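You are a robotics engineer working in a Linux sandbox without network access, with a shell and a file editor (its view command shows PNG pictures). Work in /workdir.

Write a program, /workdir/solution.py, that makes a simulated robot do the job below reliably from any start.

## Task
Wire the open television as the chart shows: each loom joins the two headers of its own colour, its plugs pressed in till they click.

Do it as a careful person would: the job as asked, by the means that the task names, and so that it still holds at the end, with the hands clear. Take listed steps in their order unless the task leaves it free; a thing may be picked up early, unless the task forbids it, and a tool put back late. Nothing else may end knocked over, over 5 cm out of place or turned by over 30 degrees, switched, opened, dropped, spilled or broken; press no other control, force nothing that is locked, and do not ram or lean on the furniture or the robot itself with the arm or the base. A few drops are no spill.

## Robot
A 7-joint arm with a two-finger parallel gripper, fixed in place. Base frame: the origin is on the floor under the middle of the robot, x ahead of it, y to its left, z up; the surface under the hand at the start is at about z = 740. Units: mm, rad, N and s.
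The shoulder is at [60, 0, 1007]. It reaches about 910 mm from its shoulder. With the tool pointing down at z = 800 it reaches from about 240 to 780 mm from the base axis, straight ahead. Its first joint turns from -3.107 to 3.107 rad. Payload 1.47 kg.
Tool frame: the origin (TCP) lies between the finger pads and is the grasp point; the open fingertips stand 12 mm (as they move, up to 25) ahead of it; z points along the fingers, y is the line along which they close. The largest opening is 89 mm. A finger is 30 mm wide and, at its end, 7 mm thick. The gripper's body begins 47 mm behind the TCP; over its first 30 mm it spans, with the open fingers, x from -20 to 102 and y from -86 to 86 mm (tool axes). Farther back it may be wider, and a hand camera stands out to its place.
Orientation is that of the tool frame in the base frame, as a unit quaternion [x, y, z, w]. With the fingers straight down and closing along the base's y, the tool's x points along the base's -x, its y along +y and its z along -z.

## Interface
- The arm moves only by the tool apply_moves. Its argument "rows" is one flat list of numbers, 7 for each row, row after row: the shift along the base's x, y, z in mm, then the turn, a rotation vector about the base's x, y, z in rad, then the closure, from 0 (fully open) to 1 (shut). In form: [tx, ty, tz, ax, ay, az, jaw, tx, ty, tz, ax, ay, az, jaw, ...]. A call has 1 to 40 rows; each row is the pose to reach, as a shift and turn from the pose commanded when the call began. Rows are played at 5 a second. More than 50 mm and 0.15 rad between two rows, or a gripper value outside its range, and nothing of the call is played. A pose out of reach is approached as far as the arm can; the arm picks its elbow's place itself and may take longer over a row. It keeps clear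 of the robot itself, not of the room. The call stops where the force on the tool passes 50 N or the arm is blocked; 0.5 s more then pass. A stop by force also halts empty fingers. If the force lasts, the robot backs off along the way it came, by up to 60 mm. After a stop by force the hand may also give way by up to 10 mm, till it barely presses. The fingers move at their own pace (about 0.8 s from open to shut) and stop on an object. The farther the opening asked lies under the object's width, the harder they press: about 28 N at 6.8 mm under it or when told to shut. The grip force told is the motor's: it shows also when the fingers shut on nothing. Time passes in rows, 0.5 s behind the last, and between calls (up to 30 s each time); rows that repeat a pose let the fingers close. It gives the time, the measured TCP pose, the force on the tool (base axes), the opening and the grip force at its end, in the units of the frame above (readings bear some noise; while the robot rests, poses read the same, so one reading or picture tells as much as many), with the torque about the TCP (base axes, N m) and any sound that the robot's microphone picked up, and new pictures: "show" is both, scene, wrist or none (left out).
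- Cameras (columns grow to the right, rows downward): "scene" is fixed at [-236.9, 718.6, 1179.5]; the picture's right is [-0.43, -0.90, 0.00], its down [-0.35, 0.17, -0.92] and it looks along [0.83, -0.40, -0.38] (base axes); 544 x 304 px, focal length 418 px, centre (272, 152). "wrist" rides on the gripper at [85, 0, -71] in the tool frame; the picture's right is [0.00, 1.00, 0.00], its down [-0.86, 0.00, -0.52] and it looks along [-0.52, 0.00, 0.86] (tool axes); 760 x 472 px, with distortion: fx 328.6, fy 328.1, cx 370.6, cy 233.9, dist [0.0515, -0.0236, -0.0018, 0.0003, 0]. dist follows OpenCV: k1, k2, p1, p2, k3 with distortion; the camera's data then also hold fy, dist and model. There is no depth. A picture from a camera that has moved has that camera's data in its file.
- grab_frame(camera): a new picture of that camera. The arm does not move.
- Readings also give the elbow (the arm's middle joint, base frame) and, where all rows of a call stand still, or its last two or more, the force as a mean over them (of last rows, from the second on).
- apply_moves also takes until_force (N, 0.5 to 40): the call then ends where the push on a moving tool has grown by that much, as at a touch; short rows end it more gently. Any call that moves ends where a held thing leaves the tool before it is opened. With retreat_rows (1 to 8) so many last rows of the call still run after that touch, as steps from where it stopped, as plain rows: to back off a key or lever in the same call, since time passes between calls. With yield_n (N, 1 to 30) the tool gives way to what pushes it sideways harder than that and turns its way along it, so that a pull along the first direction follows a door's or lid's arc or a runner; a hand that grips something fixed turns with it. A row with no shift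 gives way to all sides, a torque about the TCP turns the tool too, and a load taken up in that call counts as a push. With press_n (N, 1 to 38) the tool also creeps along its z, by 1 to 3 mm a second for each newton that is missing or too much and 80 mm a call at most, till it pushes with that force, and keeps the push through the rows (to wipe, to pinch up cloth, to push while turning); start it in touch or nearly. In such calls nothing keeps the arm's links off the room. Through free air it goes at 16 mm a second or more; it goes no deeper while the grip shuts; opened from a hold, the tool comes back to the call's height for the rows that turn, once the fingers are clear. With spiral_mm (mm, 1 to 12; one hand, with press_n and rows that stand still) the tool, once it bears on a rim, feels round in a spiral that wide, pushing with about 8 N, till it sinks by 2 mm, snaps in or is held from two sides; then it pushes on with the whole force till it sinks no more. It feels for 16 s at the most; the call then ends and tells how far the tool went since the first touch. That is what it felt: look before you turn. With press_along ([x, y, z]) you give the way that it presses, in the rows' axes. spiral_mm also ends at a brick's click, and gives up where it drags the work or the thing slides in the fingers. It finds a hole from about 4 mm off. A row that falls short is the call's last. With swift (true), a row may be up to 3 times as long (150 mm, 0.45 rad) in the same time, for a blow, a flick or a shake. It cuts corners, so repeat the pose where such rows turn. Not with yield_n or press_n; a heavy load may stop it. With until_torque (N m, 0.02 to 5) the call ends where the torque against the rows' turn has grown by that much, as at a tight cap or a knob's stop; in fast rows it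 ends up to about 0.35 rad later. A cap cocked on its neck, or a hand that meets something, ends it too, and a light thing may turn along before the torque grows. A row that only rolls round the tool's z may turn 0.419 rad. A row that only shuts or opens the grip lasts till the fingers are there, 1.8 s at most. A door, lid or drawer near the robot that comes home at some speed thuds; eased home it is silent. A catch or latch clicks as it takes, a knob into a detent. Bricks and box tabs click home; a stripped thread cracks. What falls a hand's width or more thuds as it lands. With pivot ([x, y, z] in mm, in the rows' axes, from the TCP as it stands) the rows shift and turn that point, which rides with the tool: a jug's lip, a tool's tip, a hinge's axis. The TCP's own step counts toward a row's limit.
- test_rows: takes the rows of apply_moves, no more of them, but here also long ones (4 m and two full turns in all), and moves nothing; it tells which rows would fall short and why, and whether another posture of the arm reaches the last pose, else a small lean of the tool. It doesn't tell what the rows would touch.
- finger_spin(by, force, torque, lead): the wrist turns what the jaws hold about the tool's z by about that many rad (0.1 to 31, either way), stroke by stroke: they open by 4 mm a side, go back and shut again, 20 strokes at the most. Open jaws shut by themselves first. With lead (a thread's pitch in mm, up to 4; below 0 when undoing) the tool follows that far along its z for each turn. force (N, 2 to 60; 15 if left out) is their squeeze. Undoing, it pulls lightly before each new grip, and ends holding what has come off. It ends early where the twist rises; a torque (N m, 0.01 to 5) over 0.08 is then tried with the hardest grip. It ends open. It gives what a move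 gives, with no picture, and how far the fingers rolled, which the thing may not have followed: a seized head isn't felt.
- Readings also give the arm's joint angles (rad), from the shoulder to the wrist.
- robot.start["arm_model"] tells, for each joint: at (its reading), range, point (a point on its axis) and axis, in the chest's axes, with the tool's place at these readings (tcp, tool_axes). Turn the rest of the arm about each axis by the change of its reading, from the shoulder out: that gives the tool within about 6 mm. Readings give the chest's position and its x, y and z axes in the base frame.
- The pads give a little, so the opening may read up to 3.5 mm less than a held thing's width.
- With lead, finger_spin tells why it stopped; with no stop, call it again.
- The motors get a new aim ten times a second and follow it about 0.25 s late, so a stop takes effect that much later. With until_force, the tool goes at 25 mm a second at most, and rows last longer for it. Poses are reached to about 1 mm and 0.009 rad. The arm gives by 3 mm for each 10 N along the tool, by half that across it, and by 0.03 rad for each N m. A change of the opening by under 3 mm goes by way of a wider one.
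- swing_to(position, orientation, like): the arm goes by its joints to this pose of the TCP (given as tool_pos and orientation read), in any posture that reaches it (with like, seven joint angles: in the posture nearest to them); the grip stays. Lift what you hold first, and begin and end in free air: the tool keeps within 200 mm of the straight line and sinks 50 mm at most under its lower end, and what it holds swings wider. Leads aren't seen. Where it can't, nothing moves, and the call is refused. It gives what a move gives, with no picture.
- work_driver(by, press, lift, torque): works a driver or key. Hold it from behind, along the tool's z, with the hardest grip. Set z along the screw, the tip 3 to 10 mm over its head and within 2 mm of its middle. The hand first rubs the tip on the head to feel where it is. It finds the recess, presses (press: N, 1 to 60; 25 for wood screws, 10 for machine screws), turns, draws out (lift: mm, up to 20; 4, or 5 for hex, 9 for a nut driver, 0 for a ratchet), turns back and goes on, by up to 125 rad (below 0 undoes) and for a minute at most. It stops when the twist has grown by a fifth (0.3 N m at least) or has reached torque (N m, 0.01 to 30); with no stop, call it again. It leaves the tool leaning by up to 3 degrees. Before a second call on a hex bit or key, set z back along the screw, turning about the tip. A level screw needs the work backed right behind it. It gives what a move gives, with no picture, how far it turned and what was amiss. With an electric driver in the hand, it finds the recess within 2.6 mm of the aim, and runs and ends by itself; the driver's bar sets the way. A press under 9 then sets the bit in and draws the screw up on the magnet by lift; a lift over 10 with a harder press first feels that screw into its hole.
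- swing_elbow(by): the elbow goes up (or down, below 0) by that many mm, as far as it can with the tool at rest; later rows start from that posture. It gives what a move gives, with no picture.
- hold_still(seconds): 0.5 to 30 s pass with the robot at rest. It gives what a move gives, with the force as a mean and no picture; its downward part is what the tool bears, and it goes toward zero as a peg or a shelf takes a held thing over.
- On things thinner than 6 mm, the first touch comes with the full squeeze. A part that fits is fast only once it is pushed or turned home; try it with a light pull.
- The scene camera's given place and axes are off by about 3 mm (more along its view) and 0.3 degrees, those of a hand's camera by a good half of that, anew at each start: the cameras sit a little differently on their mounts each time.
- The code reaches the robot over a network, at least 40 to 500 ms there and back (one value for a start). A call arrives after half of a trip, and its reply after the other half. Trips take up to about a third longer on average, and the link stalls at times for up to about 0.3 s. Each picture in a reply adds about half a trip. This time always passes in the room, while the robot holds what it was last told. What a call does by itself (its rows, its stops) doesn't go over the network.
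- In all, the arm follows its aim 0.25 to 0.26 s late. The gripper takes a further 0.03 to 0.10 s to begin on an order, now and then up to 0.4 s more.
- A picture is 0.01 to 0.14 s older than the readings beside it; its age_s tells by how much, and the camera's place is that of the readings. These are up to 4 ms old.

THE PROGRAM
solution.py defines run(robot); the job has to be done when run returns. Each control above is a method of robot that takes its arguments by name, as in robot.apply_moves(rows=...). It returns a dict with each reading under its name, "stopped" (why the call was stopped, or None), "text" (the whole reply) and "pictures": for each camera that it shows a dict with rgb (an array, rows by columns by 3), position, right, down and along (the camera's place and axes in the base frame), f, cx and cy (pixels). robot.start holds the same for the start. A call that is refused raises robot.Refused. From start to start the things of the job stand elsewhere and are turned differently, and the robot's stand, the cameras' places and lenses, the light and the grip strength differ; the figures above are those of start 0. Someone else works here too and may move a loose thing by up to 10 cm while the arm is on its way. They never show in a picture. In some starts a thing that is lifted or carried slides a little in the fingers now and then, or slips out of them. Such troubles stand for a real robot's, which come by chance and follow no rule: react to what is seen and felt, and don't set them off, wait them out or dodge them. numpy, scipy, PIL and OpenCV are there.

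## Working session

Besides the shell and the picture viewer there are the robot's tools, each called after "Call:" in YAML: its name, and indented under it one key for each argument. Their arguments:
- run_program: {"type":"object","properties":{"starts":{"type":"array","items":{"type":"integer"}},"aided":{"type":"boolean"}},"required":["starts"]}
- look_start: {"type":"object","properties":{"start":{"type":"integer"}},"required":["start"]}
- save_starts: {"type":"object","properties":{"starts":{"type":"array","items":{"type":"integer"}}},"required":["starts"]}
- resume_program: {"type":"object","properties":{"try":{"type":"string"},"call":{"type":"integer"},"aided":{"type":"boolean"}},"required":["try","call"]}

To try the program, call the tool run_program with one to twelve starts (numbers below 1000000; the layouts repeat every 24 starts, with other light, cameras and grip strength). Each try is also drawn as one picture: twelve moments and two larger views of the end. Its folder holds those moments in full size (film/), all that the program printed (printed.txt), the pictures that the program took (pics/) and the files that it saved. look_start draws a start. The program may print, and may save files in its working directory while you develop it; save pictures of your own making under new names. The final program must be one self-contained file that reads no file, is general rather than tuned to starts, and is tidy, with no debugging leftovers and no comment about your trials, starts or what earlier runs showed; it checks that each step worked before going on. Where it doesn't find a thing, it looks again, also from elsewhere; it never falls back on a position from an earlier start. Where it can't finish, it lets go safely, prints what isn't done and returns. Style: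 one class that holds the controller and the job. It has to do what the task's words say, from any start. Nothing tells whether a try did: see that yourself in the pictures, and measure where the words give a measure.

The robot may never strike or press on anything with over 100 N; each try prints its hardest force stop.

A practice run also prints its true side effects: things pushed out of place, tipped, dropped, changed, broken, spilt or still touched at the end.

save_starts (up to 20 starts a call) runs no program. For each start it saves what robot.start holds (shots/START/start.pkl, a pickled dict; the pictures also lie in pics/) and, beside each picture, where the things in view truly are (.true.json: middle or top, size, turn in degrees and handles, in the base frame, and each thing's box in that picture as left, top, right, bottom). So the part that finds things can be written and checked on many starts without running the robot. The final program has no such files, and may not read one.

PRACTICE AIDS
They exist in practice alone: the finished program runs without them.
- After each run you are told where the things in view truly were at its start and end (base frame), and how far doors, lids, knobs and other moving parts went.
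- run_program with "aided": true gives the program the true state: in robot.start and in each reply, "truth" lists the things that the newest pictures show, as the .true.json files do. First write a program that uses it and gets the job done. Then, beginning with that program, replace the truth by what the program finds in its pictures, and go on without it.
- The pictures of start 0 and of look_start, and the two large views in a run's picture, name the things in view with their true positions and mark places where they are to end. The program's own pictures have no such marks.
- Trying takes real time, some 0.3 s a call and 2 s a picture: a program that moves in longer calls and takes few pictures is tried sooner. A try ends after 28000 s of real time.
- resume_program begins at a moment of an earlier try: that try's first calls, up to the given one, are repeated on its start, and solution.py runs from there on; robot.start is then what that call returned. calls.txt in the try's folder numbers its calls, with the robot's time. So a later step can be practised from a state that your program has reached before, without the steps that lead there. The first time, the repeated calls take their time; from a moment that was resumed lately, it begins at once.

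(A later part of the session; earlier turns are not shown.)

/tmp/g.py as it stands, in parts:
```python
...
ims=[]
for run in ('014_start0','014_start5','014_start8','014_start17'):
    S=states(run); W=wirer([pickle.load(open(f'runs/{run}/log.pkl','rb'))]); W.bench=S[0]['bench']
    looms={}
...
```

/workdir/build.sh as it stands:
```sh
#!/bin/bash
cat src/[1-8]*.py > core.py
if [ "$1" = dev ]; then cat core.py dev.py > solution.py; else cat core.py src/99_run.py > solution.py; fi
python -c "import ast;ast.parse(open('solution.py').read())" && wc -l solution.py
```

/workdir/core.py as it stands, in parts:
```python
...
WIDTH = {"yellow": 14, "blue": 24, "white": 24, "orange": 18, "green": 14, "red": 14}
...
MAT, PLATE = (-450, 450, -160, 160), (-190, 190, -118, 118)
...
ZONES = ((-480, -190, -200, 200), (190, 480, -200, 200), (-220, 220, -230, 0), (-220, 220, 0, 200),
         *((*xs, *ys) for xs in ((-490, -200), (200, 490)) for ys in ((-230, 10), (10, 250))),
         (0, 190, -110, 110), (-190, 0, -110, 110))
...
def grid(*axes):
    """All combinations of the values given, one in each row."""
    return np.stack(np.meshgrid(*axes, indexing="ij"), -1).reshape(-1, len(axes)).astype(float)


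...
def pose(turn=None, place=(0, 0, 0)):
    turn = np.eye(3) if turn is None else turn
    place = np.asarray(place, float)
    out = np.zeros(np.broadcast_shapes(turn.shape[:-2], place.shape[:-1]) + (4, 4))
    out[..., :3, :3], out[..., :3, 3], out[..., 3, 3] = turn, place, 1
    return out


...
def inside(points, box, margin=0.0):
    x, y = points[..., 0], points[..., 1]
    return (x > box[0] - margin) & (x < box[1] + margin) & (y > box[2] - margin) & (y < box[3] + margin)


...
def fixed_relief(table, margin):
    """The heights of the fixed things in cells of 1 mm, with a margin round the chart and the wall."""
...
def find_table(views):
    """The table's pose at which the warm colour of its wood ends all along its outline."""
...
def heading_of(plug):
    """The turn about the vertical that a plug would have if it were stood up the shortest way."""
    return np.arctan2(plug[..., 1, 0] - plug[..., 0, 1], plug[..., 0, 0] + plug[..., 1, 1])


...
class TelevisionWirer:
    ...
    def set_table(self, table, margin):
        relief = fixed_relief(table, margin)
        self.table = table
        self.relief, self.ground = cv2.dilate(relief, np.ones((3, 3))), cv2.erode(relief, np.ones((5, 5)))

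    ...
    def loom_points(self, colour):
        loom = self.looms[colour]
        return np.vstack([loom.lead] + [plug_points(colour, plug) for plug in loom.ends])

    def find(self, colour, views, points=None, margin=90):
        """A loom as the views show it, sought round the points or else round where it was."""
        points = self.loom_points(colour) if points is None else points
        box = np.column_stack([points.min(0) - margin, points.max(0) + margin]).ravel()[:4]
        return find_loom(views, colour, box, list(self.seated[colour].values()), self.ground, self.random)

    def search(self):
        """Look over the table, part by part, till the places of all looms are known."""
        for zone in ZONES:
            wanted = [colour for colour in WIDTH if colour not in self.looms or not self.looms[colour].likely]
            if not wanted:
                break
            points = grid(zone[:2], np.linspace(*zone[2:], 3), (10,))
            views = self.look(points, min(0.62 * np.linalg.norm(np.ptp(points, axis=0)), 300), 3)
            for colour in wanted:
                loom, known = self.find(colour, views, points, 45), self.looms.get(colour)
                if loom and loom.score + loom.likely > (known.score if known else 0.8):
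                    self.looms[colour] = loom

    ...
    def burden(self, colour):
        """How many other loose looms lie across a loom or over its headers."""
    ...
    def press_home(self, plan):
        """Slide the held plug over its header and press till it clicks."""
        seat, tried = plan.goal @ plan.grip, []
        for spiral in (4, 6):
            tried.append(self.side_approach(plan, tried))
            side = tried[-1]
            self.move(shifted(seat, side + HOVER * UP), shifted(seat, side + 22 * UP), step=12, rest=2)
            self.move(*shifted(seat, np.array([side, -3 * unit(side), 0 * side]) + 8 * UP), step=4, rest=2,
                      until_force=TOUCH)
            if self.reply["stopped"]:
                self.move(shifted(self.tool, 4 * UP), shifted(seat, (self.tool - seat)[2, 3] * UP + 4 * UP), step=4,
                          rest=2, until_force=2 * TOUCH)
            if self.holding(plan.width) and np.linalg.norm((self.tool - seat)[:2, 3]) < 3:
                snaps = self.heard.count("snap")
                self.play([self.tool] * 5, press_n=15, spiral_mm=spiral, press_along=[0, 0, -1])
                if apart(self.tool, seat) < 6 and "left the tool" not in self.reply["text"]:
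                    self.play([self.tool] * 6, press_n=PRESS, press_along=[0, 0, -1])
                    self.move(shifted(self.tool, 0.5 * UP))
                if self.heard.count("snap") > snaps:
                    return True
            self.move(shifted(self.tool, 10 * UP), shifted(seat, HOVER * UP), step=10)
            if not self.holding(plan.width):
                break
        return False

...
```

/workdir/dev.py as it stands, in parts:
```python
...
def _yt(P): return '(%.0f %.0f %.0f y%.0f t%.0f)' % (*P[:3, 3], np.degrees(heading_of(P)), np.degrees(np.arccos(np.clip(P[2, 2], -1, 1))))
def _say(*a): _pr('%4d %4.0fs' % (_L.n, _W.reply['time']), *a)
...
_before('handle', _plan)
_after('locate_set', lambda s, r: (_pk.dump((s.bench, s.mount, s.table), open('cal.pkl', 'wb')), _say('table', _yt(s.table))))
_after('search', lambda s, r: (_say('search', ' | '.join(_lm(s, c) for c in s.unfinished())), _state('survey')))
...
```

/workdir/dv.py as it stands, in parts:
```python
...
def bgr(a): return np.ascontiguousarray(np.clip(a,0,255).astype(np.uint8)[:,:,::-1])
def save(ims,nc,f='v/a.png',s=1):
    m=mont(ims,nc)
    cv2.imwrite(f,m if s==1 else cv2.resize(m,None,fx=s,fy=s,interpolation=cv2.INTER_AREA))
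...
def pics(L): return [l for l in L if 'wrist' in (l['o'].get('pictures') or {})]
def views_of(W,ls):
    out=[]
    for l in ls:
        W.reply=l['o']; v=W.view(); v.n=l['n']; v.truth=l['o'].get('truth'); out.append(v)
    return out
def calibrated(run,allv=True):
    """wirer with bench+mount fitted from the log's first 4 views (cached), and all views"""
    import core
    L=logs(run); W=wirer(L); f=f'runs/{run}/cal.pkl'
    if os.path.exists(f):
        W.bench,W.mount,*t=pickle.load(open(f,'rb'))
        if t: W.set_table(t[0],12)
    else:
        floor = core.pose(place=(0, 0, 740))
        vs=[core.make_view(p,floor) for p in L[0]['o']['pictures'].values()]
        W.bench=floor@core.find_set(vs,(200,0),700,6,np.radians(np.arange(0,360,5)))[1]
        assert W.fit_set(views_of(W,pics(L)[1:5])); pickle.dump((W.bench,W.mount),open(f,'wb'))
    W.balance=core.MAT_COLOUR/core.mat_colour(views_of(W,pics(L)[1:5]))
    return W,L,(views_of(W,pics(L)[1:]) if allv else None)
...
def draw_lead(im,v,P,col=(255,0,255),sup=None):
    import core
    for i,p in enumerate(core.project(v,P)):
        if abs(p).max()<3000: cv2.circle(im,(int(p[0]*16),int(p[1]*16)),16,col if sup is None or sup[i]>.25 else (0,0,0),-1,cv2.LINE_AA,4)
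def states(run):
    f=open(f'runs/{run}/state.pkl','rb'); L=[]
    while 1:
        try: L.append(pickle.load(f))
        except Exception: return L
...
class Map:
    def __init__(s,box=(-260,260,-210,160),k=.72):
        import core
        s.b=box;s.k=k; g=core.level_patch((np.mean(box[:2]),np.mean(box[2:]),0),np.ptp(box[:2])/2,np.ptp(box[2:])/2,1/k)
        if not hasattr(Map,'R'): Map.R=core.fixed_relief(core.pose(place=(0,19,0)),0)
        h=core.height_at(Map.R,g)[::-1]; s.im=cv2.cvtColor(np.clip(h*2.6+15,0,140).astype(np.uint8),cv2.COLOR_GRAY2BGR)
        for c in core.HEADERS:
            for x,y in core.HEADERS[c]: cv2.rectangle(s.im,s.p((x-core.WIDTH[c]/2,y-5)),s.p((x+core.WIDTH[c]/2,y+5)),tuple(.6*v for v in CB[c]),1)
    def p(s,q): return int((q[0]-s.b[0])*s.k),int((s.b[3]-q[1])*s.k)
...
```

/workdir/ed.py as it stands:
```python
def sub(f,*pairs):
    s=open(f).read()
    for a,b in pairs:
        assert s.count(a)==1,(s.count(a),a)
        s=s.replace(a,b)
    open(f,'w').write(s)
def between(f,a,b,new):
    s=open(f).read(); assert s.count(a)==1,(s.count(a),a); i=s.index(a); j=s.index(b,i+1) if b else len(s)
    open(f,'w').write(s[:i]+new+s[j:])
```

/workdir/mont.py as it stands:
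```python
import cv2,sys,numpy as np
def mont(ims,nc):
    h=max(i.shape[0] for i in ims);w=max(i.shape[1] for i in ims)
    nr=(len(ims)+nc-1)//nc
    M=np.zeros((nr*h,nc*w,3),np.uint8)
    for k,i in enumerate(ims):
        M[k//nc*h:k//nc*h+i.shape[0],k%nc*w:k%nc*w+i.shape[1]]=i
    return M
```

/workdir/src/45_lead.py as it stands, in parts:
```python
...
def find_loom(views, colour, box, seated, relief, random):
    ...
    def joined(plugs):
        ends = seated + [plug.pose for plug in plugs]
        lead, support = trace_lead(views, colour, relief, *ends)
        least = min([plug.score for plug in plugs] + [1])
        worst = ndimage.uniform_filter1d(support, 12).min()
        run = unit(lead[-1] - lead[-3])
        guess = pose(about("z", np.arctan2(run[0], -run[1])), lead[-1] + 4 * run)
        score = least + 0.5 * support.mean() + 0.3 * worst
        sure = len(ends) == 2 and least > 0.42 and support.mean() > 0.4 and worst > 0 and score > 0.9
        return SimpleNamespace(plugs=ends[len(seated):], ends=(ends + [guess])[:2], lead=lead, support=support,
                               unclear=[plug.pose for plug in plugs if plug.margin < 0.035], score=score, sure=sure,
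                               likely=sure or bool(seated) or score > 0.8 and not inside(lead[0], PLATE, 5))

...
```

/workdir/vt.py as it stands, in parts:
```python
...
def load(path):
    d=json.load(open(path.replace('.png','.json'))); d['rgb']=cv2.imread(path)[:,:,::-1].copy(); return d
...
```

```bash
cd /workdir && python - <<'E'
from ed import *
sub('dev.py',("_pk.dump((s.bench, s.mount), open('cal.pkl', 'wb'))","(_pk.dump((s.bench, s.mount, s.table), open('cal.pkl', 'wb')), _say('table', _yt(s.table)))"))
sub('dv.py',("    if os.path.exists(f): W.bench,W.mount=pickle.load(open(f,'rb'))\n","    if os.path.exists(f):\n        W.bench,W.mount,*t=pickle.load(open(f,'rb'))\n        if t: W.set_table(t[0],12)\n"),
 ("Map.R=core.fixed_relief()","Map.R=core.fixed_relief(core.pose(place=(0,19,0)),0)"))
sub('src/75_act.py',('not self.reply["text"].count("held thing")','"left the tool" not in self.reply["text"]'))
E
./build.sh dev
cat > /tmp/ft.py <<'E'
from dv import *
from core import *
for n in (25,26,27,28,30,31,33,34,35,36):
    run=f'016_start{n}'; W,L,_=calibrated(run,False); S=states(run)
    sv=[s for s in S if s['tag']=='survey'][0]
    ls=[l for l in pics(L)[1:] if l['n']<=sv['n']]
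    V=views_of(W,ls[:10]); t=time.time(); T=find_table(V); t=time.time()-t
    T4=find_table(V[:4])
    pickle.dump((W.bench,W.mount,T),open(f'runs/{run}/cal.pkl','wb'))
    W.looms=sv['looms']
    print(n,len(ls),'table',T[:2,3],'%.1f'%np.degrees(heading_of(T)),'4 views',T4[:2,3],'t%.1f'%t,{c:round(float(W.burden(c)),1) for c in W.looms},flush=True)
    del W,L,S,V,ls
E
./py /tmp/ft.py
```

```text
1601 solution.py
25 10 table [ 7.67 11.33] -0.5 4 views [ 7.33 12.17] t0.8 {'yellow': 0.0, 'blue': 0.0, 'white': 0.0, 'orange': 1.0, 'green': 0.0, 'red': 0.0}
26 10 table [-18.    11.33] 0.2 4 views [47.33 12.67] t0.6 {'yellow': 0.0, 'blue': 1.0, 'white': 0.0, 'orange': 1.0, 'green': 0.0, 'red': 0.0}
27 10 table [-16.33  10.67] 0.6 4 views [-11.83  10.67] t0.8 {'yellow': 0.0, 'blue': 0.0, 'white': 0.0, 'orange': 0.0, 'green': 0.0, 'red': 0.0}
28 10 table [ 0.33 19.67] -0.2 4 views [ 1.17 19.  ] t0.8 {'yellow': 0.0, 'blue': 0.0, 'white': 1.0, 'orange': 0.0, 'green': 1.0, 'red': 0.8}
30 10 table [-0.83 19.33] 0.0 4 views [ 7.17 19.33] t0.8 {'yellow': 0.0, 'blue': 1.0, 'white': 0.0, 'orange': 0.0, 'green': 0.0, 'red': 1.0}
31 13 table [ 9.83 -3.  ] 1.5 4 views [41. -2.] t0.6 {'yellow': 0.0, 'blue': 0.0, 'orange': 0.0, 'green': 0.0, 'red': 1.0}
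33 10 table [ 0.   19.33] 0.1 4 views [ 3.   19.33] t0.6 {'yellow': 0.0, 'blue': 0.0, 'white': 0.0, 'orange': 1.0, 'green': 0.0, 'red': 0.0}
34 10 table [-3.83 10.67] -0.1 4 views [-3.  10.5] t0.6 {'yellow': 1.0, 'blue': 0.0, 'white': 0.0, 'orange': 0.0, 'green': 0.0, 'red': 0.0}
35 10 table [-1.17 19.  ] 0.2 4 views [-0.67 18.33] t0.6 {'yellow': 0.0, 'blue': 0.0, 'white': 0.0, 'orange': 0.0, 'green': 0.0, 'red': 0.0}
36 10 table [-0.67 19.67] 0.2 4 views [-1.33 19.67] t0.9 {'yellow': 0.0, 'blue': 0.0, 'white': 0.0, 'orange': 1.0, 'green': 1.0, 'red': 0.0}
```

```bash
cd /workdir && cat > /tmp/f2.py <<'E'
from dv import *
from core import *
run='016_start31'; W,L,_=calibrated(run,False); S=states(run)
sv=[s for s in S if s['tag']=='survey'][0]
ls=[l for l in pics(L)[1:] if l['n']<=sv['n']]
V=views_of(W,ls)
for z in ZONES[:4]:
    pts=grid(z[:2], np.linspace(*z[2:], 3), (10,))
    for vs in (V[:4],V[4:7],V[7:10],V[10:13]):
        t=time.time(); lo=W.find('white',vs,pts,45)
        print(z,[v.n for v in vs],lo and (lo.sure,lo.likely,round(lo.score,2),[p[:3,3].round() for p in lo.plugs]),'%.1f'%(time.time()-t),flush=True)
del W,L,S,V
run='016_start26'; W,L,_=calibrated(run,False); S=states(run)
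print([(s['n'],s['tag'],s.get('colour')) for s in S if s['tag']!='plan'])
E
./py /tmp/f2.py; grep -n -i green runs/016_start26/say.txt | cut -c1-200 | head
```

```text
(-480, -190, -200, 200) [2, 3, 4, 5] (np.True_, np.True_, np.float64(0.91), [array([-189.,  159.,   31.]), array([-233.,  206.,    6.])]) 2.8
(-480, -190, -200, 200) [6, 7, 8] (False, np.False_, np.float64(0.8), [array([-145., -222.,   20.])]) 2.1
(-480, -190, -200, 200) [9, 11, 12] None 0.2
(-480, -190, -200, 200) [13, 14, 15] None 0.9
(190, 480, -200, 200) [2, 3, 4, 5] (False, np.False_, np.float64(0.48), [array([144., -48.,  34.])]) 1.8
(190, 480, -200, 200) [6, 7, 8] (False, True, np.float64(0.98), [array([426., 138.,  23.])]) 0.6
(190, 480, -200, 200) [9, 11, 12] (False, np.False_, np.float64(0.39), [array([147., -49.,  35.])]) 1.2
(190, 480, -200, 200) [13, 14, 15] (False, np.False_, np.float64(0.39), [array([139., -47.,  35.])]) 1.0
(-220, 220, -230, 0) [2, 3, 4, 5] (np.True_, np.True_, np.float64(1.19), [array([-108., -231.,   11.]), array([-239., -239.,    8.])]) 2.2
(-220, 220, -230, 0) [6, 7, 8] (np.True_, np.True_, np.float64(1.09), [array([-105., -233.,    9.]), array([-118., -227.,   12.])]) 1.4
(-220, 220, -230, 0) [9, 11, 12] (False, np.False_, np.float64(0.54), [array([146., -46.,  33.])]) 1.5
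(-220, 220, -230, 0) [13, 14, 15] (False, True, np.float64(1.13), [array([-109., -224.,   22.])]) 1.5
(-220, 220, 0, 200) [2, 3, 4, 5] (False, np.False_, np.float64(0.63), [array([-188.,  158.,   32.])]) 2.5
(-220, 220, 0, 200) [6, 7, 8] (False, np.False_, np.float64(0.62), [array([-166.,   67.,   27.])]) 1.4
(-220, 220, 0, 200) [9, 11, 12] (False, np.False_, np.float64(0.55), [array([146., -46.,  33.])]) 2.3
(-220, 220, 0, 200) [13, 14, 15] (False, np.False_, np.float64(0.49), [array([139., -47.,  35.])]) 3.1
[(10, 'survey', None), (13, 'study', 'red'), (30, 'study', 'red'), (45, 'study', 'red'), (48, 'study', 'white'), (65, 'study', 'white'), (80, 'study', 'white'), (84, 'study', 'blue'), (101, 'study', 'blue'), (116, 'study', 'blue'), (119, 'study', 'yellow'), (136, 'study', 'yellow'), (151, 'study', 'yellow'), (154, 'study', 'orange'), (171, 'study', 'orange'), (184, 'study', 'orange'), (196, 'study', 'orange'), (214, 'rest', None), (221, 'study', 'orange'), (233, 'study', 'orange'), (248, 'study', 'orange'), (251, 'study', 'green'), (261, 'survey', None), (273, 'survey', None), (285, 'survey', None), (298, 'survey', None), (298, 'end', None)]
1:  10   44s search yellow sure 1.74 (-354 -54 16 y-18 t1) (-350 62 17 y-176 t5) | blue sure 1.59 (-406 71 17 y-57 t3) (-300 -43 17 y98 t7) | white sure 1.75 (-228 -43 17 y138 t3) (-336 71 17 y-43 t4)
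57: 251  719s study green LOST
58: 261  752s search green LOST
60: 273  792s search green LOST
62: 285  840s search green LOST
64: 298  882s search green LOST
```

```bash
cd /workdir && sed -i "s/for run in ('014_start0','014_start5','014_start8','014_start17'):/for run in sys.argv[1:]:/; s/W.bench=S\[0\]\['bench'\]/W.bench=S[0]['bench']; W.set_table(pickle.load(open(f'runs\/{run}\/cal.pkl','rb'))[2],12)/" /tmp/g.py && timeout 550 ./py /tmp/g.py 016_start26 016_start31
```

```text
016_start26 red cost 1.6 risk 0.2 lay 0.3 pull 0.00 | cost 0.8 risk 0.0 | shift 2.7 5.5 | t 6.9 0.4 [0. 0. 0.]
016_start26 yellow cost 2.6 risk 0.0 lay 0.9 pull 0.15 | cost 1.4 risk 0.1 | shift 3.7 2.2 | t 3.8 0.4 [0. 0. 0.]
016_start26 blue cost 1.5 risk 0.2 lay 0.5 pull 0.15 | cost 2.2 risk 1.4 | shift 4.4 2.0 | t 3.1 0.3 [0. 0. 0.]
016_start26 white cost 4.3 risk 0.2 lay 1.3 pull 0.00 | cost 3.8 risk 0.9 | shift 3.0 3.0 | t 2.5 0.2 [0. 0. 0.]
016_start26 green cost 7.4 risk 2.2 lay 1.0 pull 0.15 | cost 3.8 risk 0.0 | shift 4.2 5.5 | t 2.1 0.6 [0. 0. 0.]
016_start26 orange cost 3.8 risk 0.4 lay 1.2 pull 0.15 | cost 1.7 risk 0.0 | shift 3.7 1.7 | t 1.3 0.4 [0. 0. 0.]
016_start31 yellow cost 1.3 risk 0.2 lay 0.3 pull 0.15 | cost 0.5 risk 0.0 | shift 2.4 3.5 | t 6.2 0.2 [0. 0. 0.]
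016_start31 white cost 11.8 risk 0.7 lay 1.5 pull 0.15 | cost 7.7 risk 4.5 | shift 8.5 5.4 | t 4.3 0.4 [0. 0. 0.]
016_start31 green cost 2.7 risk 0.0 lay 2.2 pull 0.15 | cost 2.7 risk 2.4 | shift 2.2 3.0 | t 4.6 0.5 [0. 0. 0.]
016_start31 red cost 1.9 risk 0.0 lay 1.6 pull 0.35 | cost 1.3 risk 0.8 | shift 7.5 3.0 | t 2.4 0.3 [0. 0. 0.]
016_start31 orange cost 3.8 risk 0.2 lay 1.3 pull 0.15 | cost 1.5 risk 0.0 | shift 3.1 1.0 | t 1.9 0.3 [0. 0. 0.]
016_start31 blue cost 14.3 risk 1.6 lay 4.0 pull 0.35 | cost 10.9 risk 1.8 | shift 7.1 5.4 | t 1.1 0.3 [0. 0. 0.]
```

```bash
cd /workdir && python - <<'E'
from ed import *
sub('src/65_know.py',("""            wanted = [colour for colour in WIDTH if colour not in self.looms or not self.looms[colour].likely]
""","""            wanted = [colour for colour in WIDTH if not self.seated[colour] and trust(self.looms.get(colour)) < 2.2]
"""),("""                loom, known = self.find(colour, views, points, 45), self.looms.get(colour)
                if loom and loom.score + loom.likely > (known.score if known else 0.8):
""","""                loom = self.find(colour, views, points, 45)
                if trust(loom) > trust(self.looms.get(colour)):
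"""),('''till the places of all looms are known."""
''','''till the places of all looms are known."""
        def trust(loom):
            return loom.score + loom.likely if loom else 0.8

'''))
E
./build.sh dev
cat > /tmp/f3.py <<'E'
from dv import *
from core import *
run='016_start26'; W,L,_=calibrated(run,False); S=states(run)
W.seated=S[-1]['seated']; W.looms=S[-1]['looms']
for a,b in ((171,184),(184,196),(214,221),(221,233),(233,248)):
    ls=[l for l in pics(L) if a<l['n']<=b and 'study' in l['who']]
    V=views_of(W,ls)[-5:]
    t=time.time(); lo=W.find('green',V,W.loom_points('orange'),50)
    print([v.n for v in V],lo and (lo.sure,lo.likely,round(lo.score,2),[p[:3,3].round() for p in lo.plugs]),'%.1f'%(time.time()-t),flush=True)
E
./py /tmp/f3.py
```

```text
1604 solution.py
[179, 180, 181, 182, 184] None 3.1
[192, 193, 194, 195, 196] (False, np.False_, np.float64(0.68), [array([203., -37.,  30.])]) 4.5
[219, 220, 221] (False, False, np.float64(1.18), [array([163.,  68.,  32.])]) 3.0
[229, 230, 231, 232, 233] (False, False, np.float64(1.25), [array([163.,  68.,  30.])]) 5.0
[246, 247, 248] (False, False, np.float64(0.86), [array([153.,  23.,  36.])]) 2.9
```

```bash
cd /workdir && cat > /tmp/f3.py <<'E'
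from dv import *
from core import *
run='016_start26'; W,L,_=calibrated(run,False); S=states(run)
W.seated=S[-1]['seated']; W.looms=S[-1]['looms']
ims=[]
for a,b in ((214,221),(221,233)):
    ls=[l for l in pics(L) if a<l['n']<=b and 'study' in l['who']]
    V=views_of(W,ls)[-5:]
    lo=W.find('green',V,W.loom_points('orange'),50)
    print(lo.support.round(1))
    for v in V[-2:]:
        im=bgr(v.rgb); draw_lead(im,v,lo.lead,sup=lo.support); ims.append(im)
save(ims,2)
E
./py /tmp/f3.py
```

```text
[ 0.2  0.6  0.8  1.1  0.9  0.9  0.9  0.7  0.7  1.1  1.   1.2  0.8  0.7  0.9  0.5  0.4  0.7  0.7  0.7  0.6  0.8  0.8  0.7  0.6  0.7  0.7  0.9  0.8  1.   1.1  0.9  1.1  1.1  0.8  0.4  0.6  0.9  0.7
  0.5  0.8  0.6  0.4  0.3  0.4  0.2  0.3  0.3  0.2  0.1  0.2  0.3  0.4  0.4  0.5  0.4  0.3  0.6  0.7  0.6  0.5 -0.  -0. ]
[ 0.6  1.   1.1  1.1  0.9  0.9  0.8  1.   1.1  1.2  1.2  1.1  0.9  0.8  0.8  0.8  0.4  0.7  0.9  0.9  0.7  0.7  0.7  0.6  0.4  0.3  0.4  0.6  0.6  0.7  0.9  0.9  0.9  0.9  0.9  0.7  0.6  0.7  0.7
  0.8  0.6  0.4  0.3  0.2  0.4  0.2  0.3  0.3  0.2  0.2  0.3  0.3  0.2  0.3  0.4  0.4  0.2  0.4  0.6  0.6  0.4  0.1 -0.1]
```

View /workdir/v/a.png

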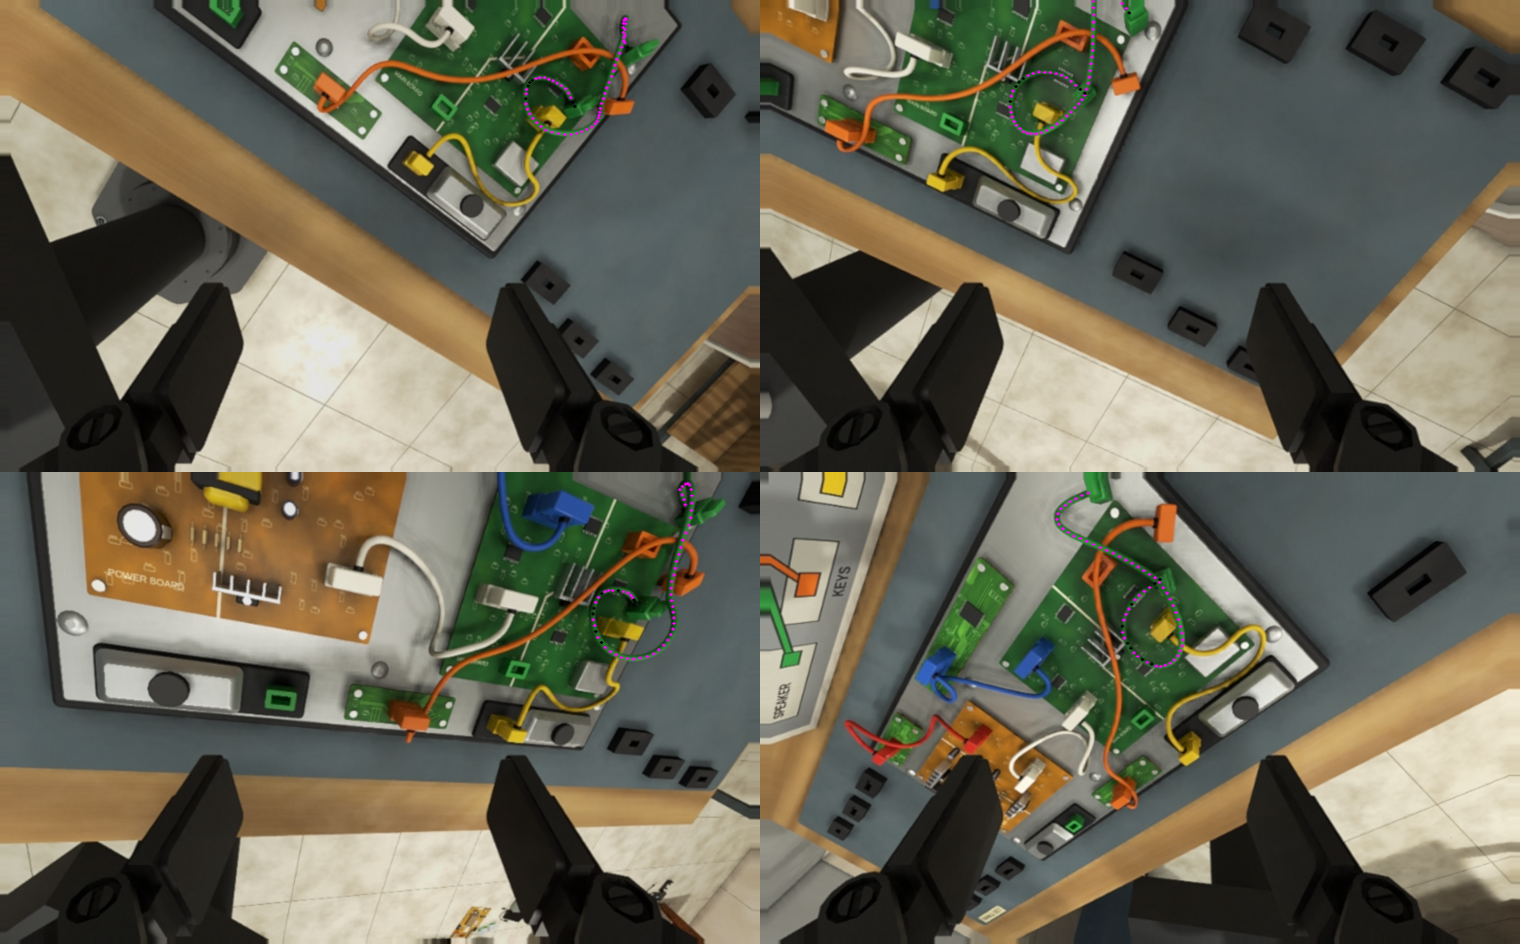

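```bash
cd /workdir && python - <<'E'
from ed import *
sub('src/45_lead.py',("score > 0.8 and not inside(lead[0], PLATE, 5))","score > 0.8 + 0.25 * inside(lead[0], PLATE, 5))"))
E
./build.sh dev
```

```text
1604 solution.py
```

Call:
run_program:
  starts: [37,38,39,40,42,43,44,45,46,47]

```text
start 37: the program ran to its end; ended at 894 s after 328 calls; force stops 0; side effects: none; picture: runs/018_start37/film.png
truly, at the start (base frame, mm): white loom middle [328.0, 531.0, 754.0]; white loom plug middle [288.0, 505.0, 757.0], turned -159.0 degrees; white loom plug middle [312.0, 565.0, 757.0], turned -29.0 degrees; red loom middle [808.0, 81.0, 753.0]; red loom plug middle [728.0, 86.0, 757.0], turned 160.0 degrees; red loom plug middle [876.0, 92.0, 761.0], turned -123.0 degrees; blue loom plug middle [170.0, 446.0, 757.0], turned 120.0 degrees; green loom middle [690.0, 29.0, 760.0]; green loom plug middle [687.0, 38.0, 757.0], turned 27.0 degrees; green loom plug middle [640.0, -51.0, 750.0], turned -75.0 degrees; orange loom middle [771.0, 73.0, 757.0]; orange loom plug middle [712.0, 24.0, 757.0], turned -39.0 degrees; orange loom plug middle [793.0, 140.0, 757.0], turned -156.0 degrees; open television middle [491.0, 336.0, 763.0], turned -45.0 degrees; job board middle [491.0, 336.0, 747.0], turned -45.0 degrees
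truly, at the end (base frame, mm): white loom middle [482.0, 309.0, 776.0]; white loom plug middle [441.0, 358.0, 777.0], turned 136.0 degrees; white loom plug middle [513.0, 301.0, 777.0], turned -47.0 degrees; red loom middle [483.0, 438.0, 778.0]; red loom plug middle [480.0, 398.0, 777.0], turned 136.0 degrees; red loom plug middle [459.0, 502.0, 777.0], turned -45.0 degrees; blue loom middle [589.0, 394.0, 772.0]; blue loom plug middle [557.0, 327.0, 777.0], turned -47.0 degrees; blue loom plug middle [550.0, 411.0, 777.0], turned -43.0 degrees; green loom middle [473.0, 328.0, 787.0]; green loom plug middle [373.0, 328.0, 777.0], turned -43.0 degrees; green loom plug middle [506.0, 251.0, 777.0], turned -46.0 degrees; yellow loom middle [542.0, 203.0, 779.0]; yellow loom plug middle [482.0, 215.0, 777.0], turned -44.0 degrees; yellow loom plug middle [580.0, 233.0, 777.0], turned -46.0 degrees; orange loom middle [517.0, 280.0, 783.0]
SEATED 12 at 893.5
real 1281 s, in calls 972 s, cpu 143

start 38: the program ran to its end; ended at 1061 s after 342 calls; force stops 0; side effects: none; picture: runs/018_start38/film.png
truly, at the start (base frame, mm): white loom middle [212.0, 744.0, 754.0]; white loom plug middle [151.0, 787.0, 750.0], turned -120.0 degrees; white loom plug middle [276.0, 775.0, 757.0], turned 132.0 degrees; red loom middle [603.0, 192.0, 753.0]; red loom plug middle [597.0, 175.0, 757.0], turned -137.0 degrees; red loom plug middle [601.0, 199.0, 757.0], turned -81.0 degrees; blue loom middle [214.0, 618.0, 753.0]; blue loom plug middle [197.0, 581.0, 757.0], turned -115.0 degrees; blue loom plug middle [222.0, 640.0, 757.0], turned -118.0 degrees; green loom middle [649.0, 155.0, 753.0]; green loom plug middle [618.0, 54.0, 757.0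], turned -40.0 degrees; green loom plug middle [665.0, 254.0, 757.0], turned 177.0 degrees; yellow loom middle [69.0, 615.0, 757.0]; yellow loom plug middle [110.0, 592.0, 757.0], turned -150.0 degrees; yellow loom plug middle [38.0, 704.0, 750.0], turned -151.0 degrees; orange loom middle [592.0, 265.0, 755.0]
truly, at the end (base frame, mm): white loom middle [436.0, 432.0, 775.0]; white loom plug middle [370.0, 430.0, 777.0], turned -44.0 degrees; white loom plug middle [442.0, 372.0, 777.0], turned -43.0 degrees; red loom middle [404.0, 544.0, 777.0]; red loom plug middle [410.0, 469.0, 777.0], turned -46.0 degrees; blue loom middle [495.0, 464.0, 774.0]; blue loom plug middle [479.0, 482.0, 777.0], turned 137.0 degrees; blue loom plug middle [486.0, 399.0, 777.0], turned -47.0 degrees; green loom middle [342.0, 332.0, 776.0]; green loom plug middle [435.0, 323.0, 777.0], turned 132.0 degrees; green loom plug middle [302.0, 399.0, 777.0], turned 135.0 degrees; yellow loom middle [491.0, 289.0, 781.0]; yellow loom plug middle [411.0, 287.0, 777.0], turned -46.0 degrees; orange loom middle [431.0, 299.0, 785.0]; orange loom plug middle [543.0, 345.0, 777.0], turned 135.0 degrees; orange loom plug middle [357.0, 344.0, 777.0], turned 137.0 degrees
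SEATED 12 at 1061.0
real 1447 s, in calls 1131 s, cpu 153

start 39: the program ran to its end; ended at 977 s after 330 calls; force stops 0; side effects: none; picture: runs/018_start39/film.png
truly, at the start (base frame, mm): white loom plug middle [321.0, 550.0, 757.0], turned -27.0 degrees; red loom middle [673.0, 113.0, 753.0]; red loom plug middle [657.0, 51.0, 757.0], turned 163.0 degrees; red loom plug middle [699.0, 170.0, 757.0], turned -39.0 degrees; blue loom plug middle [268.0, 510.0, 757.0], turned 123.0 degrees; green loom middle [699.0, 73.0, 752.0]; green loom plug middle [689.0, -16.0, 757.0], turned 131.0 degrees; green loom plug middle [736.0, 183.0, 757.0], turned -152.0 degrees; yellow loom middle [250.0, 493.0, 765.0]; yellow loom plug middle [317.0, 478.0, 757.0], turned 55.0 degrees; orange loom middle [761.0, 64.0, 753.0]; orange loom plug middle [715.0, 21.0, 760.0], turned 177.0 degrees; orange loom plug middle [792.0, 140.0, 757.0], turned -68.0 degrees; open television middle [491.0, 336.0, 763.0], turned -45.0 degrees; job board middle [491.0, 336.0, 747.0], turned -45.0 degrees
truly, at the end (base frame, mm): white loom middle [456.0, 290.0, 785.0]; white loom plug middle [441.0, 359.0, 777.0], turned 134.0 degrees; white loom plug middle [513.0, 301.0, 777.0], turned 135.0 degrees; red loom middle [466.0, 455.0, 770.0]; blue loom middle [538.0, 377.0, 773.0]; blue loom plug middle [557.0, 328.0, 777.0], turned 135.0 degrees; blue loom plug middle [550.0, 411.0, 777.0], turned -45.0 degrees; green loom middle [422.0, 297.0, 770.0]; green loom plug middle [373.0, 327.0, 777.0], turned 133.0 degrees; green loom plug middle [506.0, 251.0, 777.0], turned 133.0 degrees; yellow loom middle [521.0, 188.0, 785.0]; yellow loom plug middle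 [482.0, 216.0, 777.0], turned 140.0 degrees; orange loom middle [548.0, 279.0, 774.0]; orange loom plug middle [614.0, 274.0, 777.0], turned -45.0 degrees; orange loom plug middle [429.0, 272.0, 777.0], turned -43.0 degrees; open television middle [493.0, 337.0, 763.0], turned -45.0 degrees
SEATED 12 at 976.5
real 1351 s, in calls 1008 s, cpu 168

start 40: the program ran to its end; ended at 14972 s after 3881 calls; force stops 4, the hardest at 50 N; side effects: none; picture: runs/018_start40/film.png
truly, at the start (base frame, mm): white loom middle [279.0, 580.0, 753.0]; white loom plug middle [252.0, 542.0, 758.0], turned 31.0 degrees; white loom plug middle [277.0, 600.0, 757.0], turned 7.0 degrees; red loom middle [484.0, 118.0, 753.0]; red loom plug middle [422.0, 170.0, 750.0], turned -57.0 degrees; red loom plug middle [543.0, 72.0, 757.0], turned 140.0 degrees; blue loom plug middle [233.0, 546.0, 757.0], turned 19.0 degrees; green loom middle [687.0, 106.0, 755.0]; green loom plug middle [654.0, 19.0, 757.0], turned 167.0 degrees; green loom plug middle [702.0, 218.0, 757.0], turned -100.0 degrees; yellow loom middle [173.0, 603.0, 755.0]; yellow loom plug middle [177.0, 542.0, 757.0], turned 154.0 degrees; orange loom middle [746.0, 168.0, 755.0]; orange loom plug middle [748.0, 253.0, 757.0], turned -138.0 degrees; orange loom plug middle [804.0, 114.0, 757.0], turned 3.0 degrees; open television middle [456.0, 371.0, 763.0], turned -45.0 degrees
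truly, at the end (base frame, mm): white loom middle [454.0, 300.0, 775.0]; white loom plug middle [476.0, 335.0, 777.0], turned -46.0 degrees; white loom plug middle [423.0, 273.0, 785.0], turned -127.0 degrees; red loom middle [638.0, 34.0, 761.0]; red loom plug middle [682.0, 68.0, 758.0], turned 111.0 degrees; red loom plug middle [669.0, 31.0, 758.0], turned -176.0 degrees; blue loom middle [752.0, 160.0, 752.0]; blue loom plug middle [735.0, 189.0, 759.0], turned -23.0 degrees; blue loom plug middle [723.0, 168.0, 756.0], turned 156.0 degrees; green loom middle [240.0, 567.0, 754.0]; green loom plug middle [299.0, 583.0, 758.0], turned 98.0 degrees; green loom plug middle [231.0, 516.0, 756.0], turned 160.0 degrees; yellow loom middle [682.0, 83.0, 752.0]; yellow loom plug middle [708.0, 110.0, 757.0], turned -36.0 degrees; yellow loom plug middle [641.0, 104.0, 757.0], turned 108.0 degrees; orange loom middle [554.0, 157.0, 761.0]
Not done: 2 of the yellow loom's plugs not seated.
Not done: 2 of the blue loom's plugs not seated.
Not done: 1 of the white loom's plugs not seated.
Not done: 2 of the orange loom's plugs not seated.
Not done: 2 of the green loom's plugs not seated.
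Not done: 2 of the red loom's plugs not seated.
SEATED 1 at 14972.3
real 18029 s, in calls 15386 s, cpu 2428

start 42: the program ran to its end; ended at 5667 s after 1647 calls; force stops 0; side effects: none; picture: runs/018_start42/film.png
truly, at the start (base frame, mm): white loom middle [120.0, 443.0, 756.0]; white loom plug middle [139.0, 376.0, 757.0], turned 16.0 degrees; white loom plug middle [59.0, 456.0, 757.0], turned -84.0 degrees; red loom middle [536.0, 171.0, 756.0]; red loom plug middle [559.0, 250.0, 757.0], turned 65.0 degrees; blue loom middle [165.0, 581.0, 756.0]; blue loom plug middle [162.0, 546.0, 757.0], turned -153.0 degrees; blue loom plug middle [156.0, 649.0, 757.0], turned -81.0 degrees; green loom middle [502.0, 95.0, 756.0]; green loom plug middle [575.0, 60.0, 757.0], turned 32.0 degrees; green loom plug middle [467.0, 72.0, 757.0], turned 134.0 degrees; yellow loom middle [70.0, 581.0, 755.0]; yellow loom plug middle [93.0, 576.0, 757.0], turned -122.0 degrees; yellow loom plug middle [57.0, 568.0, 757.0], turned 127.0 degrees; orange loom middle [760.0, 102.0, 750.0]; orange loom plug middle [750.0, 124.0, 758.0], turned -53.0 degrees
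truly, at the end (base frame, mm): white loom middle [309.0, 376.0, 782.0]; white loom plug middle [284.0, 398.0, 777.0], turned 130.0 degrees; white loom plug middle [349.0, 332.0, 778.0], turned -51.0 degrees; red loom middle [644.0, 180.0, 754.0]; red loom plug middle [623.0, 132.0, 757.0], turned -176.0 degrees; blue loom middle [387.0, 398.0, 777.0]; blue loom plug middle [397.0, 438.0, 780.0], turned -49.0 degrees; blue loom plug middle [396.0, 354.0, 777.0], turned 131.0 degrees; green loom middle [293.0, 323.0, 780.0]; green loom plug middle [239.0, 308.0, 767.0], turned -62.0 degrees; green loom plug middle [337.0, 283.0, 777.0], turned 133.0 degrees; yellow loom middle [367.0, 241.0, 778.0]; yellow loom plug middle [309.0, 251.0, 778.0], turned 133.0 degrees; yellow loom plug middle [408.0, 258.0, 778.0], turned -55.0 degrees; orange loom middle [343.0, 318.0, 801.0]; orange loom plug middle [261.0, 313.0, 778.0], turned -49.0 degrees
Not done: 2 of the yellow loom's plugs not seated.
Not done: 2 of the blue loom's plugs not seated.
Not done: 2 of the white loom's plugs not seated.
Not done: 2 of the orange loom's plugs not seated.
Not done: 2 of the green loom's plugs not seated.
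Not done: 2 of the red loom's plugs not seated.
SEATED 0 at 5666.3
real 6573 s, in calls 4945 s, cpu 1353

start 43: the program ran to its end; ended at 1158 s after 436 calls; force stops 0; side effects: none; picture: runs/018_start43/film.png
truly, at the start (base frame, mm): white loom middle [334.0, 460.0, 754.0]; white loom plug middle [287.0, 434.0, 757.0], turned -12.0 degrees; white loom plug middle [342.0, 449.0, 757.0], turned 24.0 degrees; red loom middle [804.0, 43.0, 754.0]; red loom plug middle [775.0, 49.0, 757.0], turned 103.0 degrees; red loom plug middle [830.0, 6.0, 757.0], turned -104.0 degrees; blue loom middle [267.0, 486.0, 755.0]; blue loom plug middle [258.0, 390.0, 757.0], turned -23.0 degrees; blue loom plug middle [262.0, 543.0, 757.0], turned 28.0 degrees; green loom middle [617.0, -157.0, 744.0]; green loom plug middle [557.0, -83.0, 750.0], turned 99.0 degrees; green loom plug middle [710.0, -194.0, 750.0], turned 175.0 degrees; yellow loom middle [190.0, 543.0, 755.0]; yellow loom plug middle [215.0, 486.0, 757.0], turned 70.0 degrees; yellow loom plug middle [243.0, 544.0, 757.0], turned 40.0 degrees; orange loom middle [823.0, 118.0, 756.0]
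truly, at the end (base frame, mm): white loom middle [459.0, 249.0, 774.0]; white loom plug middle [435.0, 284.0, 777.0], turned 136.0 degrees; white loom plug middle [507.0, 226.0, 777.0], turned 133.0 degrees; red loom middle [474.0, 366.0, 783.0]; red loom plug middle [453.0, 426.0, 777.0], turned -46.0 degrees; red loom plug middle [474.0, 324.0, 777.0], turned 135.0 degrees; blue loom middle [555.0, 287.0, 775.0]; blue loom plug middle [544.0, 336.0, 777.0], turned -47.0 degrees; blue loom plug middle [551.0, 253.0, 777.0], turned -47.0 degrees; green loom middle [423.0, 235.0, 773.0]; green loom plug middle [500.0, 176.0, 777.0], turned -46.0 degrees; green loom plug middle [367.0, 253.0, 777.0], turned 134.0 degrees; yellow loom middle [503.0, 111.0, 779.0]; yellow loom plug middle [574.0, 159.0, 777.0], turned 137.0 degrees; yellow loom plug middle [476.0, 141.0, 777.0], turned 137.0 degrees; orange loom middle [527.0, 240.0, 776.0]
SEATED 12 at 1158.2
real 1641 s, in calls 1309 s, cpu 178

start 44: the program ran to its end; ended at 1820 s after 678 calls; force stops 0; side effects: none; picture: runs/018_start44/film.png
truly, at the start (base frame, mm): white loom middle [395.0, 218.0, 755.0]; white loom plug middle [362.0, 160.0, 757.0], turned 89.0 degrees; white loom plug middle [428.0, 301.0, 757.0], turned 111.0 degrees; red loom middle [448.0, -358.0, 755.0]; red loom plug middle [401.0, -429.0, 757.0], turned -19.0 degrees; red loom plug middle [515.0, -374.0, 757.0], turned 31.0 degrees; blue loom middle [448.0, 198.0, 755.0]; blue loom plug middle [451.0, 171.0, 757.0], turned 126.0 degrees; blue loom plug middle [509.0, 196.0, 757.0], turned 26.0 degrees; green loom middle [465.0, -454.0, 754.0]; green loom plug middle [376.0, -498.0, 757.0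], turned -123.0 degrees; green loom plug middle [550.0, -391.0, 757.0], turned 84.0 degrees; yellow loom middle [412.0, 154.0, 785.0]; yellow loom plug middle [356.0, 106.0, 757.0], turned -66.0 degrees; yellow loom plug middle [480.0, 175.0, 758.0], turned 116.0 degrees; orange loom middle [469.0, -466.0, 752.0]
truly, at the end (base frame, mm): white loom middle [468.0, -121.0, 774.0]; white loom plug middle [477.0, -151.0, 777.0], turned 88.0 degrees; red loom middle [595.0, -24.0, 772.0]; red loom plug middle [580.0, 29.0, 777.0], turned -94.0 degrees; red loom plug middle [523.0, -59.0, 777.0], turned -90.0 degrees; blue loom middle [597.0, -139.0, 772.0]; blue loom plug middle [581.0, -99.0, 777.0], turned -88.0 degrees; blue loom plug middle [527.0, -163.0, 777.0], turned -92.0 degrees; yellow loom middle [452.0, -205.0, 784.0]; orange loom middle [460.0, -185.0, 781.0]; orange loom plug middle [529.0, -241.0, 777.0], turned -87.0 degrees; open television middle [489.0, -111.0, 763.0], turned -90.0 degrees; job board middle [486.0, -110.0, 747.0], turned -90.0 degrees
SEATED 12 at 1819.8
real 2379 s, in calls 1913 s, cpu 316

start 45: the program ran to its end; ended at 834 s after 320 calls; force stops 0; side effects: none; picture: runs/018_start45/film.png
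truly, at the start (base frame, mm): white loom middle [274.0, 596.0, 757.0]; white loom plug middle [222.0, 649.0, 757.0], turned -42.0 degrees; white loom plug middle [315.0, 554.0, 757.0], turned 176.0 degrees; red loom middle [626.0, 114.0, 765.0]; red loom plug middle [587.0, 51.0, 757.0], turned -15.0 degrees; red loom plug middle [628.0, 170.0, 757.0], turned -170.0 degrees; blue loom middle [198.0, 552.0, 753.0]; blue loom plug middle [197.0, 510.0, 757.0], turned 134.0 degrees; blue loom plug middle [222.0, 569.0, 757.0], turned -54.0 degrees; green loom middle [718.0, 106.0, 753.0]; green loom plug middle [747.0, 150.0, 757.0], turned -10.0 degrees; green loom plug middle [757.0, 38.0, 757.0], turned 128.0 degrees; yellow loom middle [89.0, 429.0, 751.0]; orange loom middle [725.0, 229.0, 753.0]; orange loom plug middle [669.0, 178.0, 757.0], turned 23.0 degrees; orange loom plug middle [836.0, 196.0, 750.0], turned 94.0 degrees
truly, at the end (base frame, mm): white loom middle [389.0, 320.0, 772.0]; white loom plug middle [442.0, 300.0, 777.0], turned 137.0 degrees; white loom plug middle [370.0, 358.0, 777.0], turned -46.0 degrees; red loom middle [401.0, 446.0, 786.0]; blue loom middle [468.0, 379.0, 773.0]; blue loom plug middle [486.0, 327.0, 777.0], turned 133.0 degrees; blue loom plug middle [479.0, 411.0, 777.0], turned -43.0 degrees; green loom middle [362.0, 310.0, 784.0]; green loom plug middle [435.0, 251.0, 777.0], turned -44.0 degrees; yellow loom middle [434.0, 191.0, 775.0]; yellow loom plug middle [411.0, 216.0, 777.0], turned 131.0 degrees; yellow loom plug middle [510.0, 233.0, 777.0], turned 138.0 degrees; orange loom middle [450.0, 295.0, 774.0]; orange loom plug middle [357.0, 272.0, 777.0], turned -43.0 degrees; orange loom plug middle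 [543.0, 274.0, 777.0], turned 135.0 degrees; open television middle [422.0, 337.0, 763.0], turned -45.0 degrees
SEATED 12 at 833.4
real 1209 s, in calls 904 s, cpu 148

start 46: the program ran to its end; ended at 867 s after 328 calls; force stops 0; side effects: none; picture: runs/018_start46/film.png
truly, at the start (base frame, mm): white loom middle [197.0, 476.0, 753.0]; white loom plug middle [140.0, 431.0, 750.0], turned -122.0 degrees; white loom plug middle [240.0, 512.0, 757.0], turned 24.0 degrees; red loom middle [724.0, 261.0, 758.0]; red loom plug middle [720.0, 301.0, 757.0], turned 141.0 degrees; red loom plug middle [748.0, 317.0, 750.0], turned 178.0 degrees; blue loom middle [288.0, 524.0, 760.0]; blue loom plug middle [303.0, 475.0, 757.0], turned 27.0 degrees; blue loom plug middle [328.0, 534.0, 757.0], turned 141.0 degrees; green loom middle [724.0, 59.0, 751.0]; green loom plug middle [722.0, -51.0, 757.0], turned 84.0 degrees; green loom plug middle [770.0, 149.0, 757.0], turned 43.0 degrees; yellow loom middle [271.0, 525.0, 764.0]; yellow loom plug middle [258.0, 479.0, 757.0], turned 134.0 degrees; yellow loom plug middle [285.0, 591.0, 757.0], turned -95.0 degrees; orange loom middle [641.0, -106.0, 748.0]
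truly, at the end (base frame, mm): white loom middle [508.0, 287.0, 772.0]; white loom plug middle [476.0, 323.0, 777.0], turned 133.0 degrees; white loom plug middle [549.0, 265.0, 777.0], turned -46.0 degrees; red loom middle [544.0, 439.0, 776.0]; red loom plug middle [516.0, 362.0, 777.0], turned -45.0 degrees; red loom plug middle [495.0, 466.0, 777.0], turned -49.0 degrees; blue loom middle [624.0, 353.0, 779.0]; blue loom plug middle [593.0, 292.0, 777.0], turned -44.0 degrees; blue loom plug middle [585.0, 375.0, 777.0], turned -46.0 degrees; green loom middle [485.0, 237.0, 774.0]; green loom plug middle [409.0, 292.0, 777.0], turned -48.0 degrees; green loom plug middle [542.0, 215.0, 777.0], turned 134.0 degrees; yellow loom middle [596.0, 181.0, 782.0]; yellow loom plug middle [518.0, 180.0, 777.0], turned -44.0 degrees; orange loom middle [558.0, 230.0, 778.0]; orange loom plug middle [464.0, 237.0, 777.0], turned -45.0 degrees
SEATED 12 at 867.0
real 1245 s, in calls 950 s, cpu 137

start 47: the program ran to its end; ended at 1039 s after 342 calls; force stops 0; side effects: none; picture: runs/018_start47/film.png
truly, at the start (base frame, mm): white loom middle [177.0, 370.0, 759.0]; white loom plug middle [170.0, 383.0, 757.0], turned -116.0 degrees; red loom middle [596.0, -40.0, 759.0]; red loom plug middle [519.0, 7.0, 750.0], turned -87.0 degrees; red loom plug middle [601.0, -112.0, 750.0], turned -67.0 degrees; blue loom middle [145.0, 527.0, 757.0]; blue loom plug middle [111.0, 475.0, 757.0], turned 27.0 degrees; green loom middle [610.0, -35.0, 764.0]; green loom plug middle [697.0, -69.0, 757.0], turned 43.0 degrees; green loom plug middle [566.0, -74.0, 750.0], turned -38.0 degrees; yellow loom middle [93.0, 524.0, 755.0]; orange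 loom middle [790.0, 120.0, 753.0]; orange loom plug middle [848.0, 21.0, 750.0], turned 155.0 degrees; orange loom plug middle [757.0, 224.0, 757.0], turned -34.0 degrees; open television middle [474.0, 307.0, 763.0], turned -45.0 degrees; job board middle [474.0, 307.0, 747.0], turned -45.0 degrees
truly, at the end (base frame, mm): white loom middle [432.0, 289.0, 780.0]; white loom plug middle [496.0, 272.0, 777.0], turned 133.0 degrees; white loom plug middle [424.0, 330.0, 777.0], turned 137.0 degrees; red loom middle [489.0, 449.0, 775.0]; blue loom middle [537.0, 342.0, 775.0]; blue loom plug middle [540.0, 299.0, 777.0], turned 133.0 degrees; blue loom plug middle [533.0, 382.0, 777.0], turned -47.0 degrees; green loom middle [401.0, 223.0, 781.0]; green loom plug middle [356.0, 299.0, 777.0], turned 137.0 degrees; green loom plug middle [489.0, 222.0, 777.0], turned 133.0 degrees; yellow loom middle [480.0, 186.0, 779.0]; yellow loom plug middle [465.0, 187.0, 777.0], turned 135.0 degrees; orange loom middle [519.0, 216.0, 780.0]; orange loom plug middle [411.0, 244.0, 777.0], turned -43.0 degrees; orange loom plug middle [596.0, 245.0, 777.0], turned -47.0 degrees; open television middle [476.0, 309.0, 763.0], turned -45.0 degrees
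SEATED 12 at 1038.5
real 1411 s, in calls 1092 s, cpu 157
```

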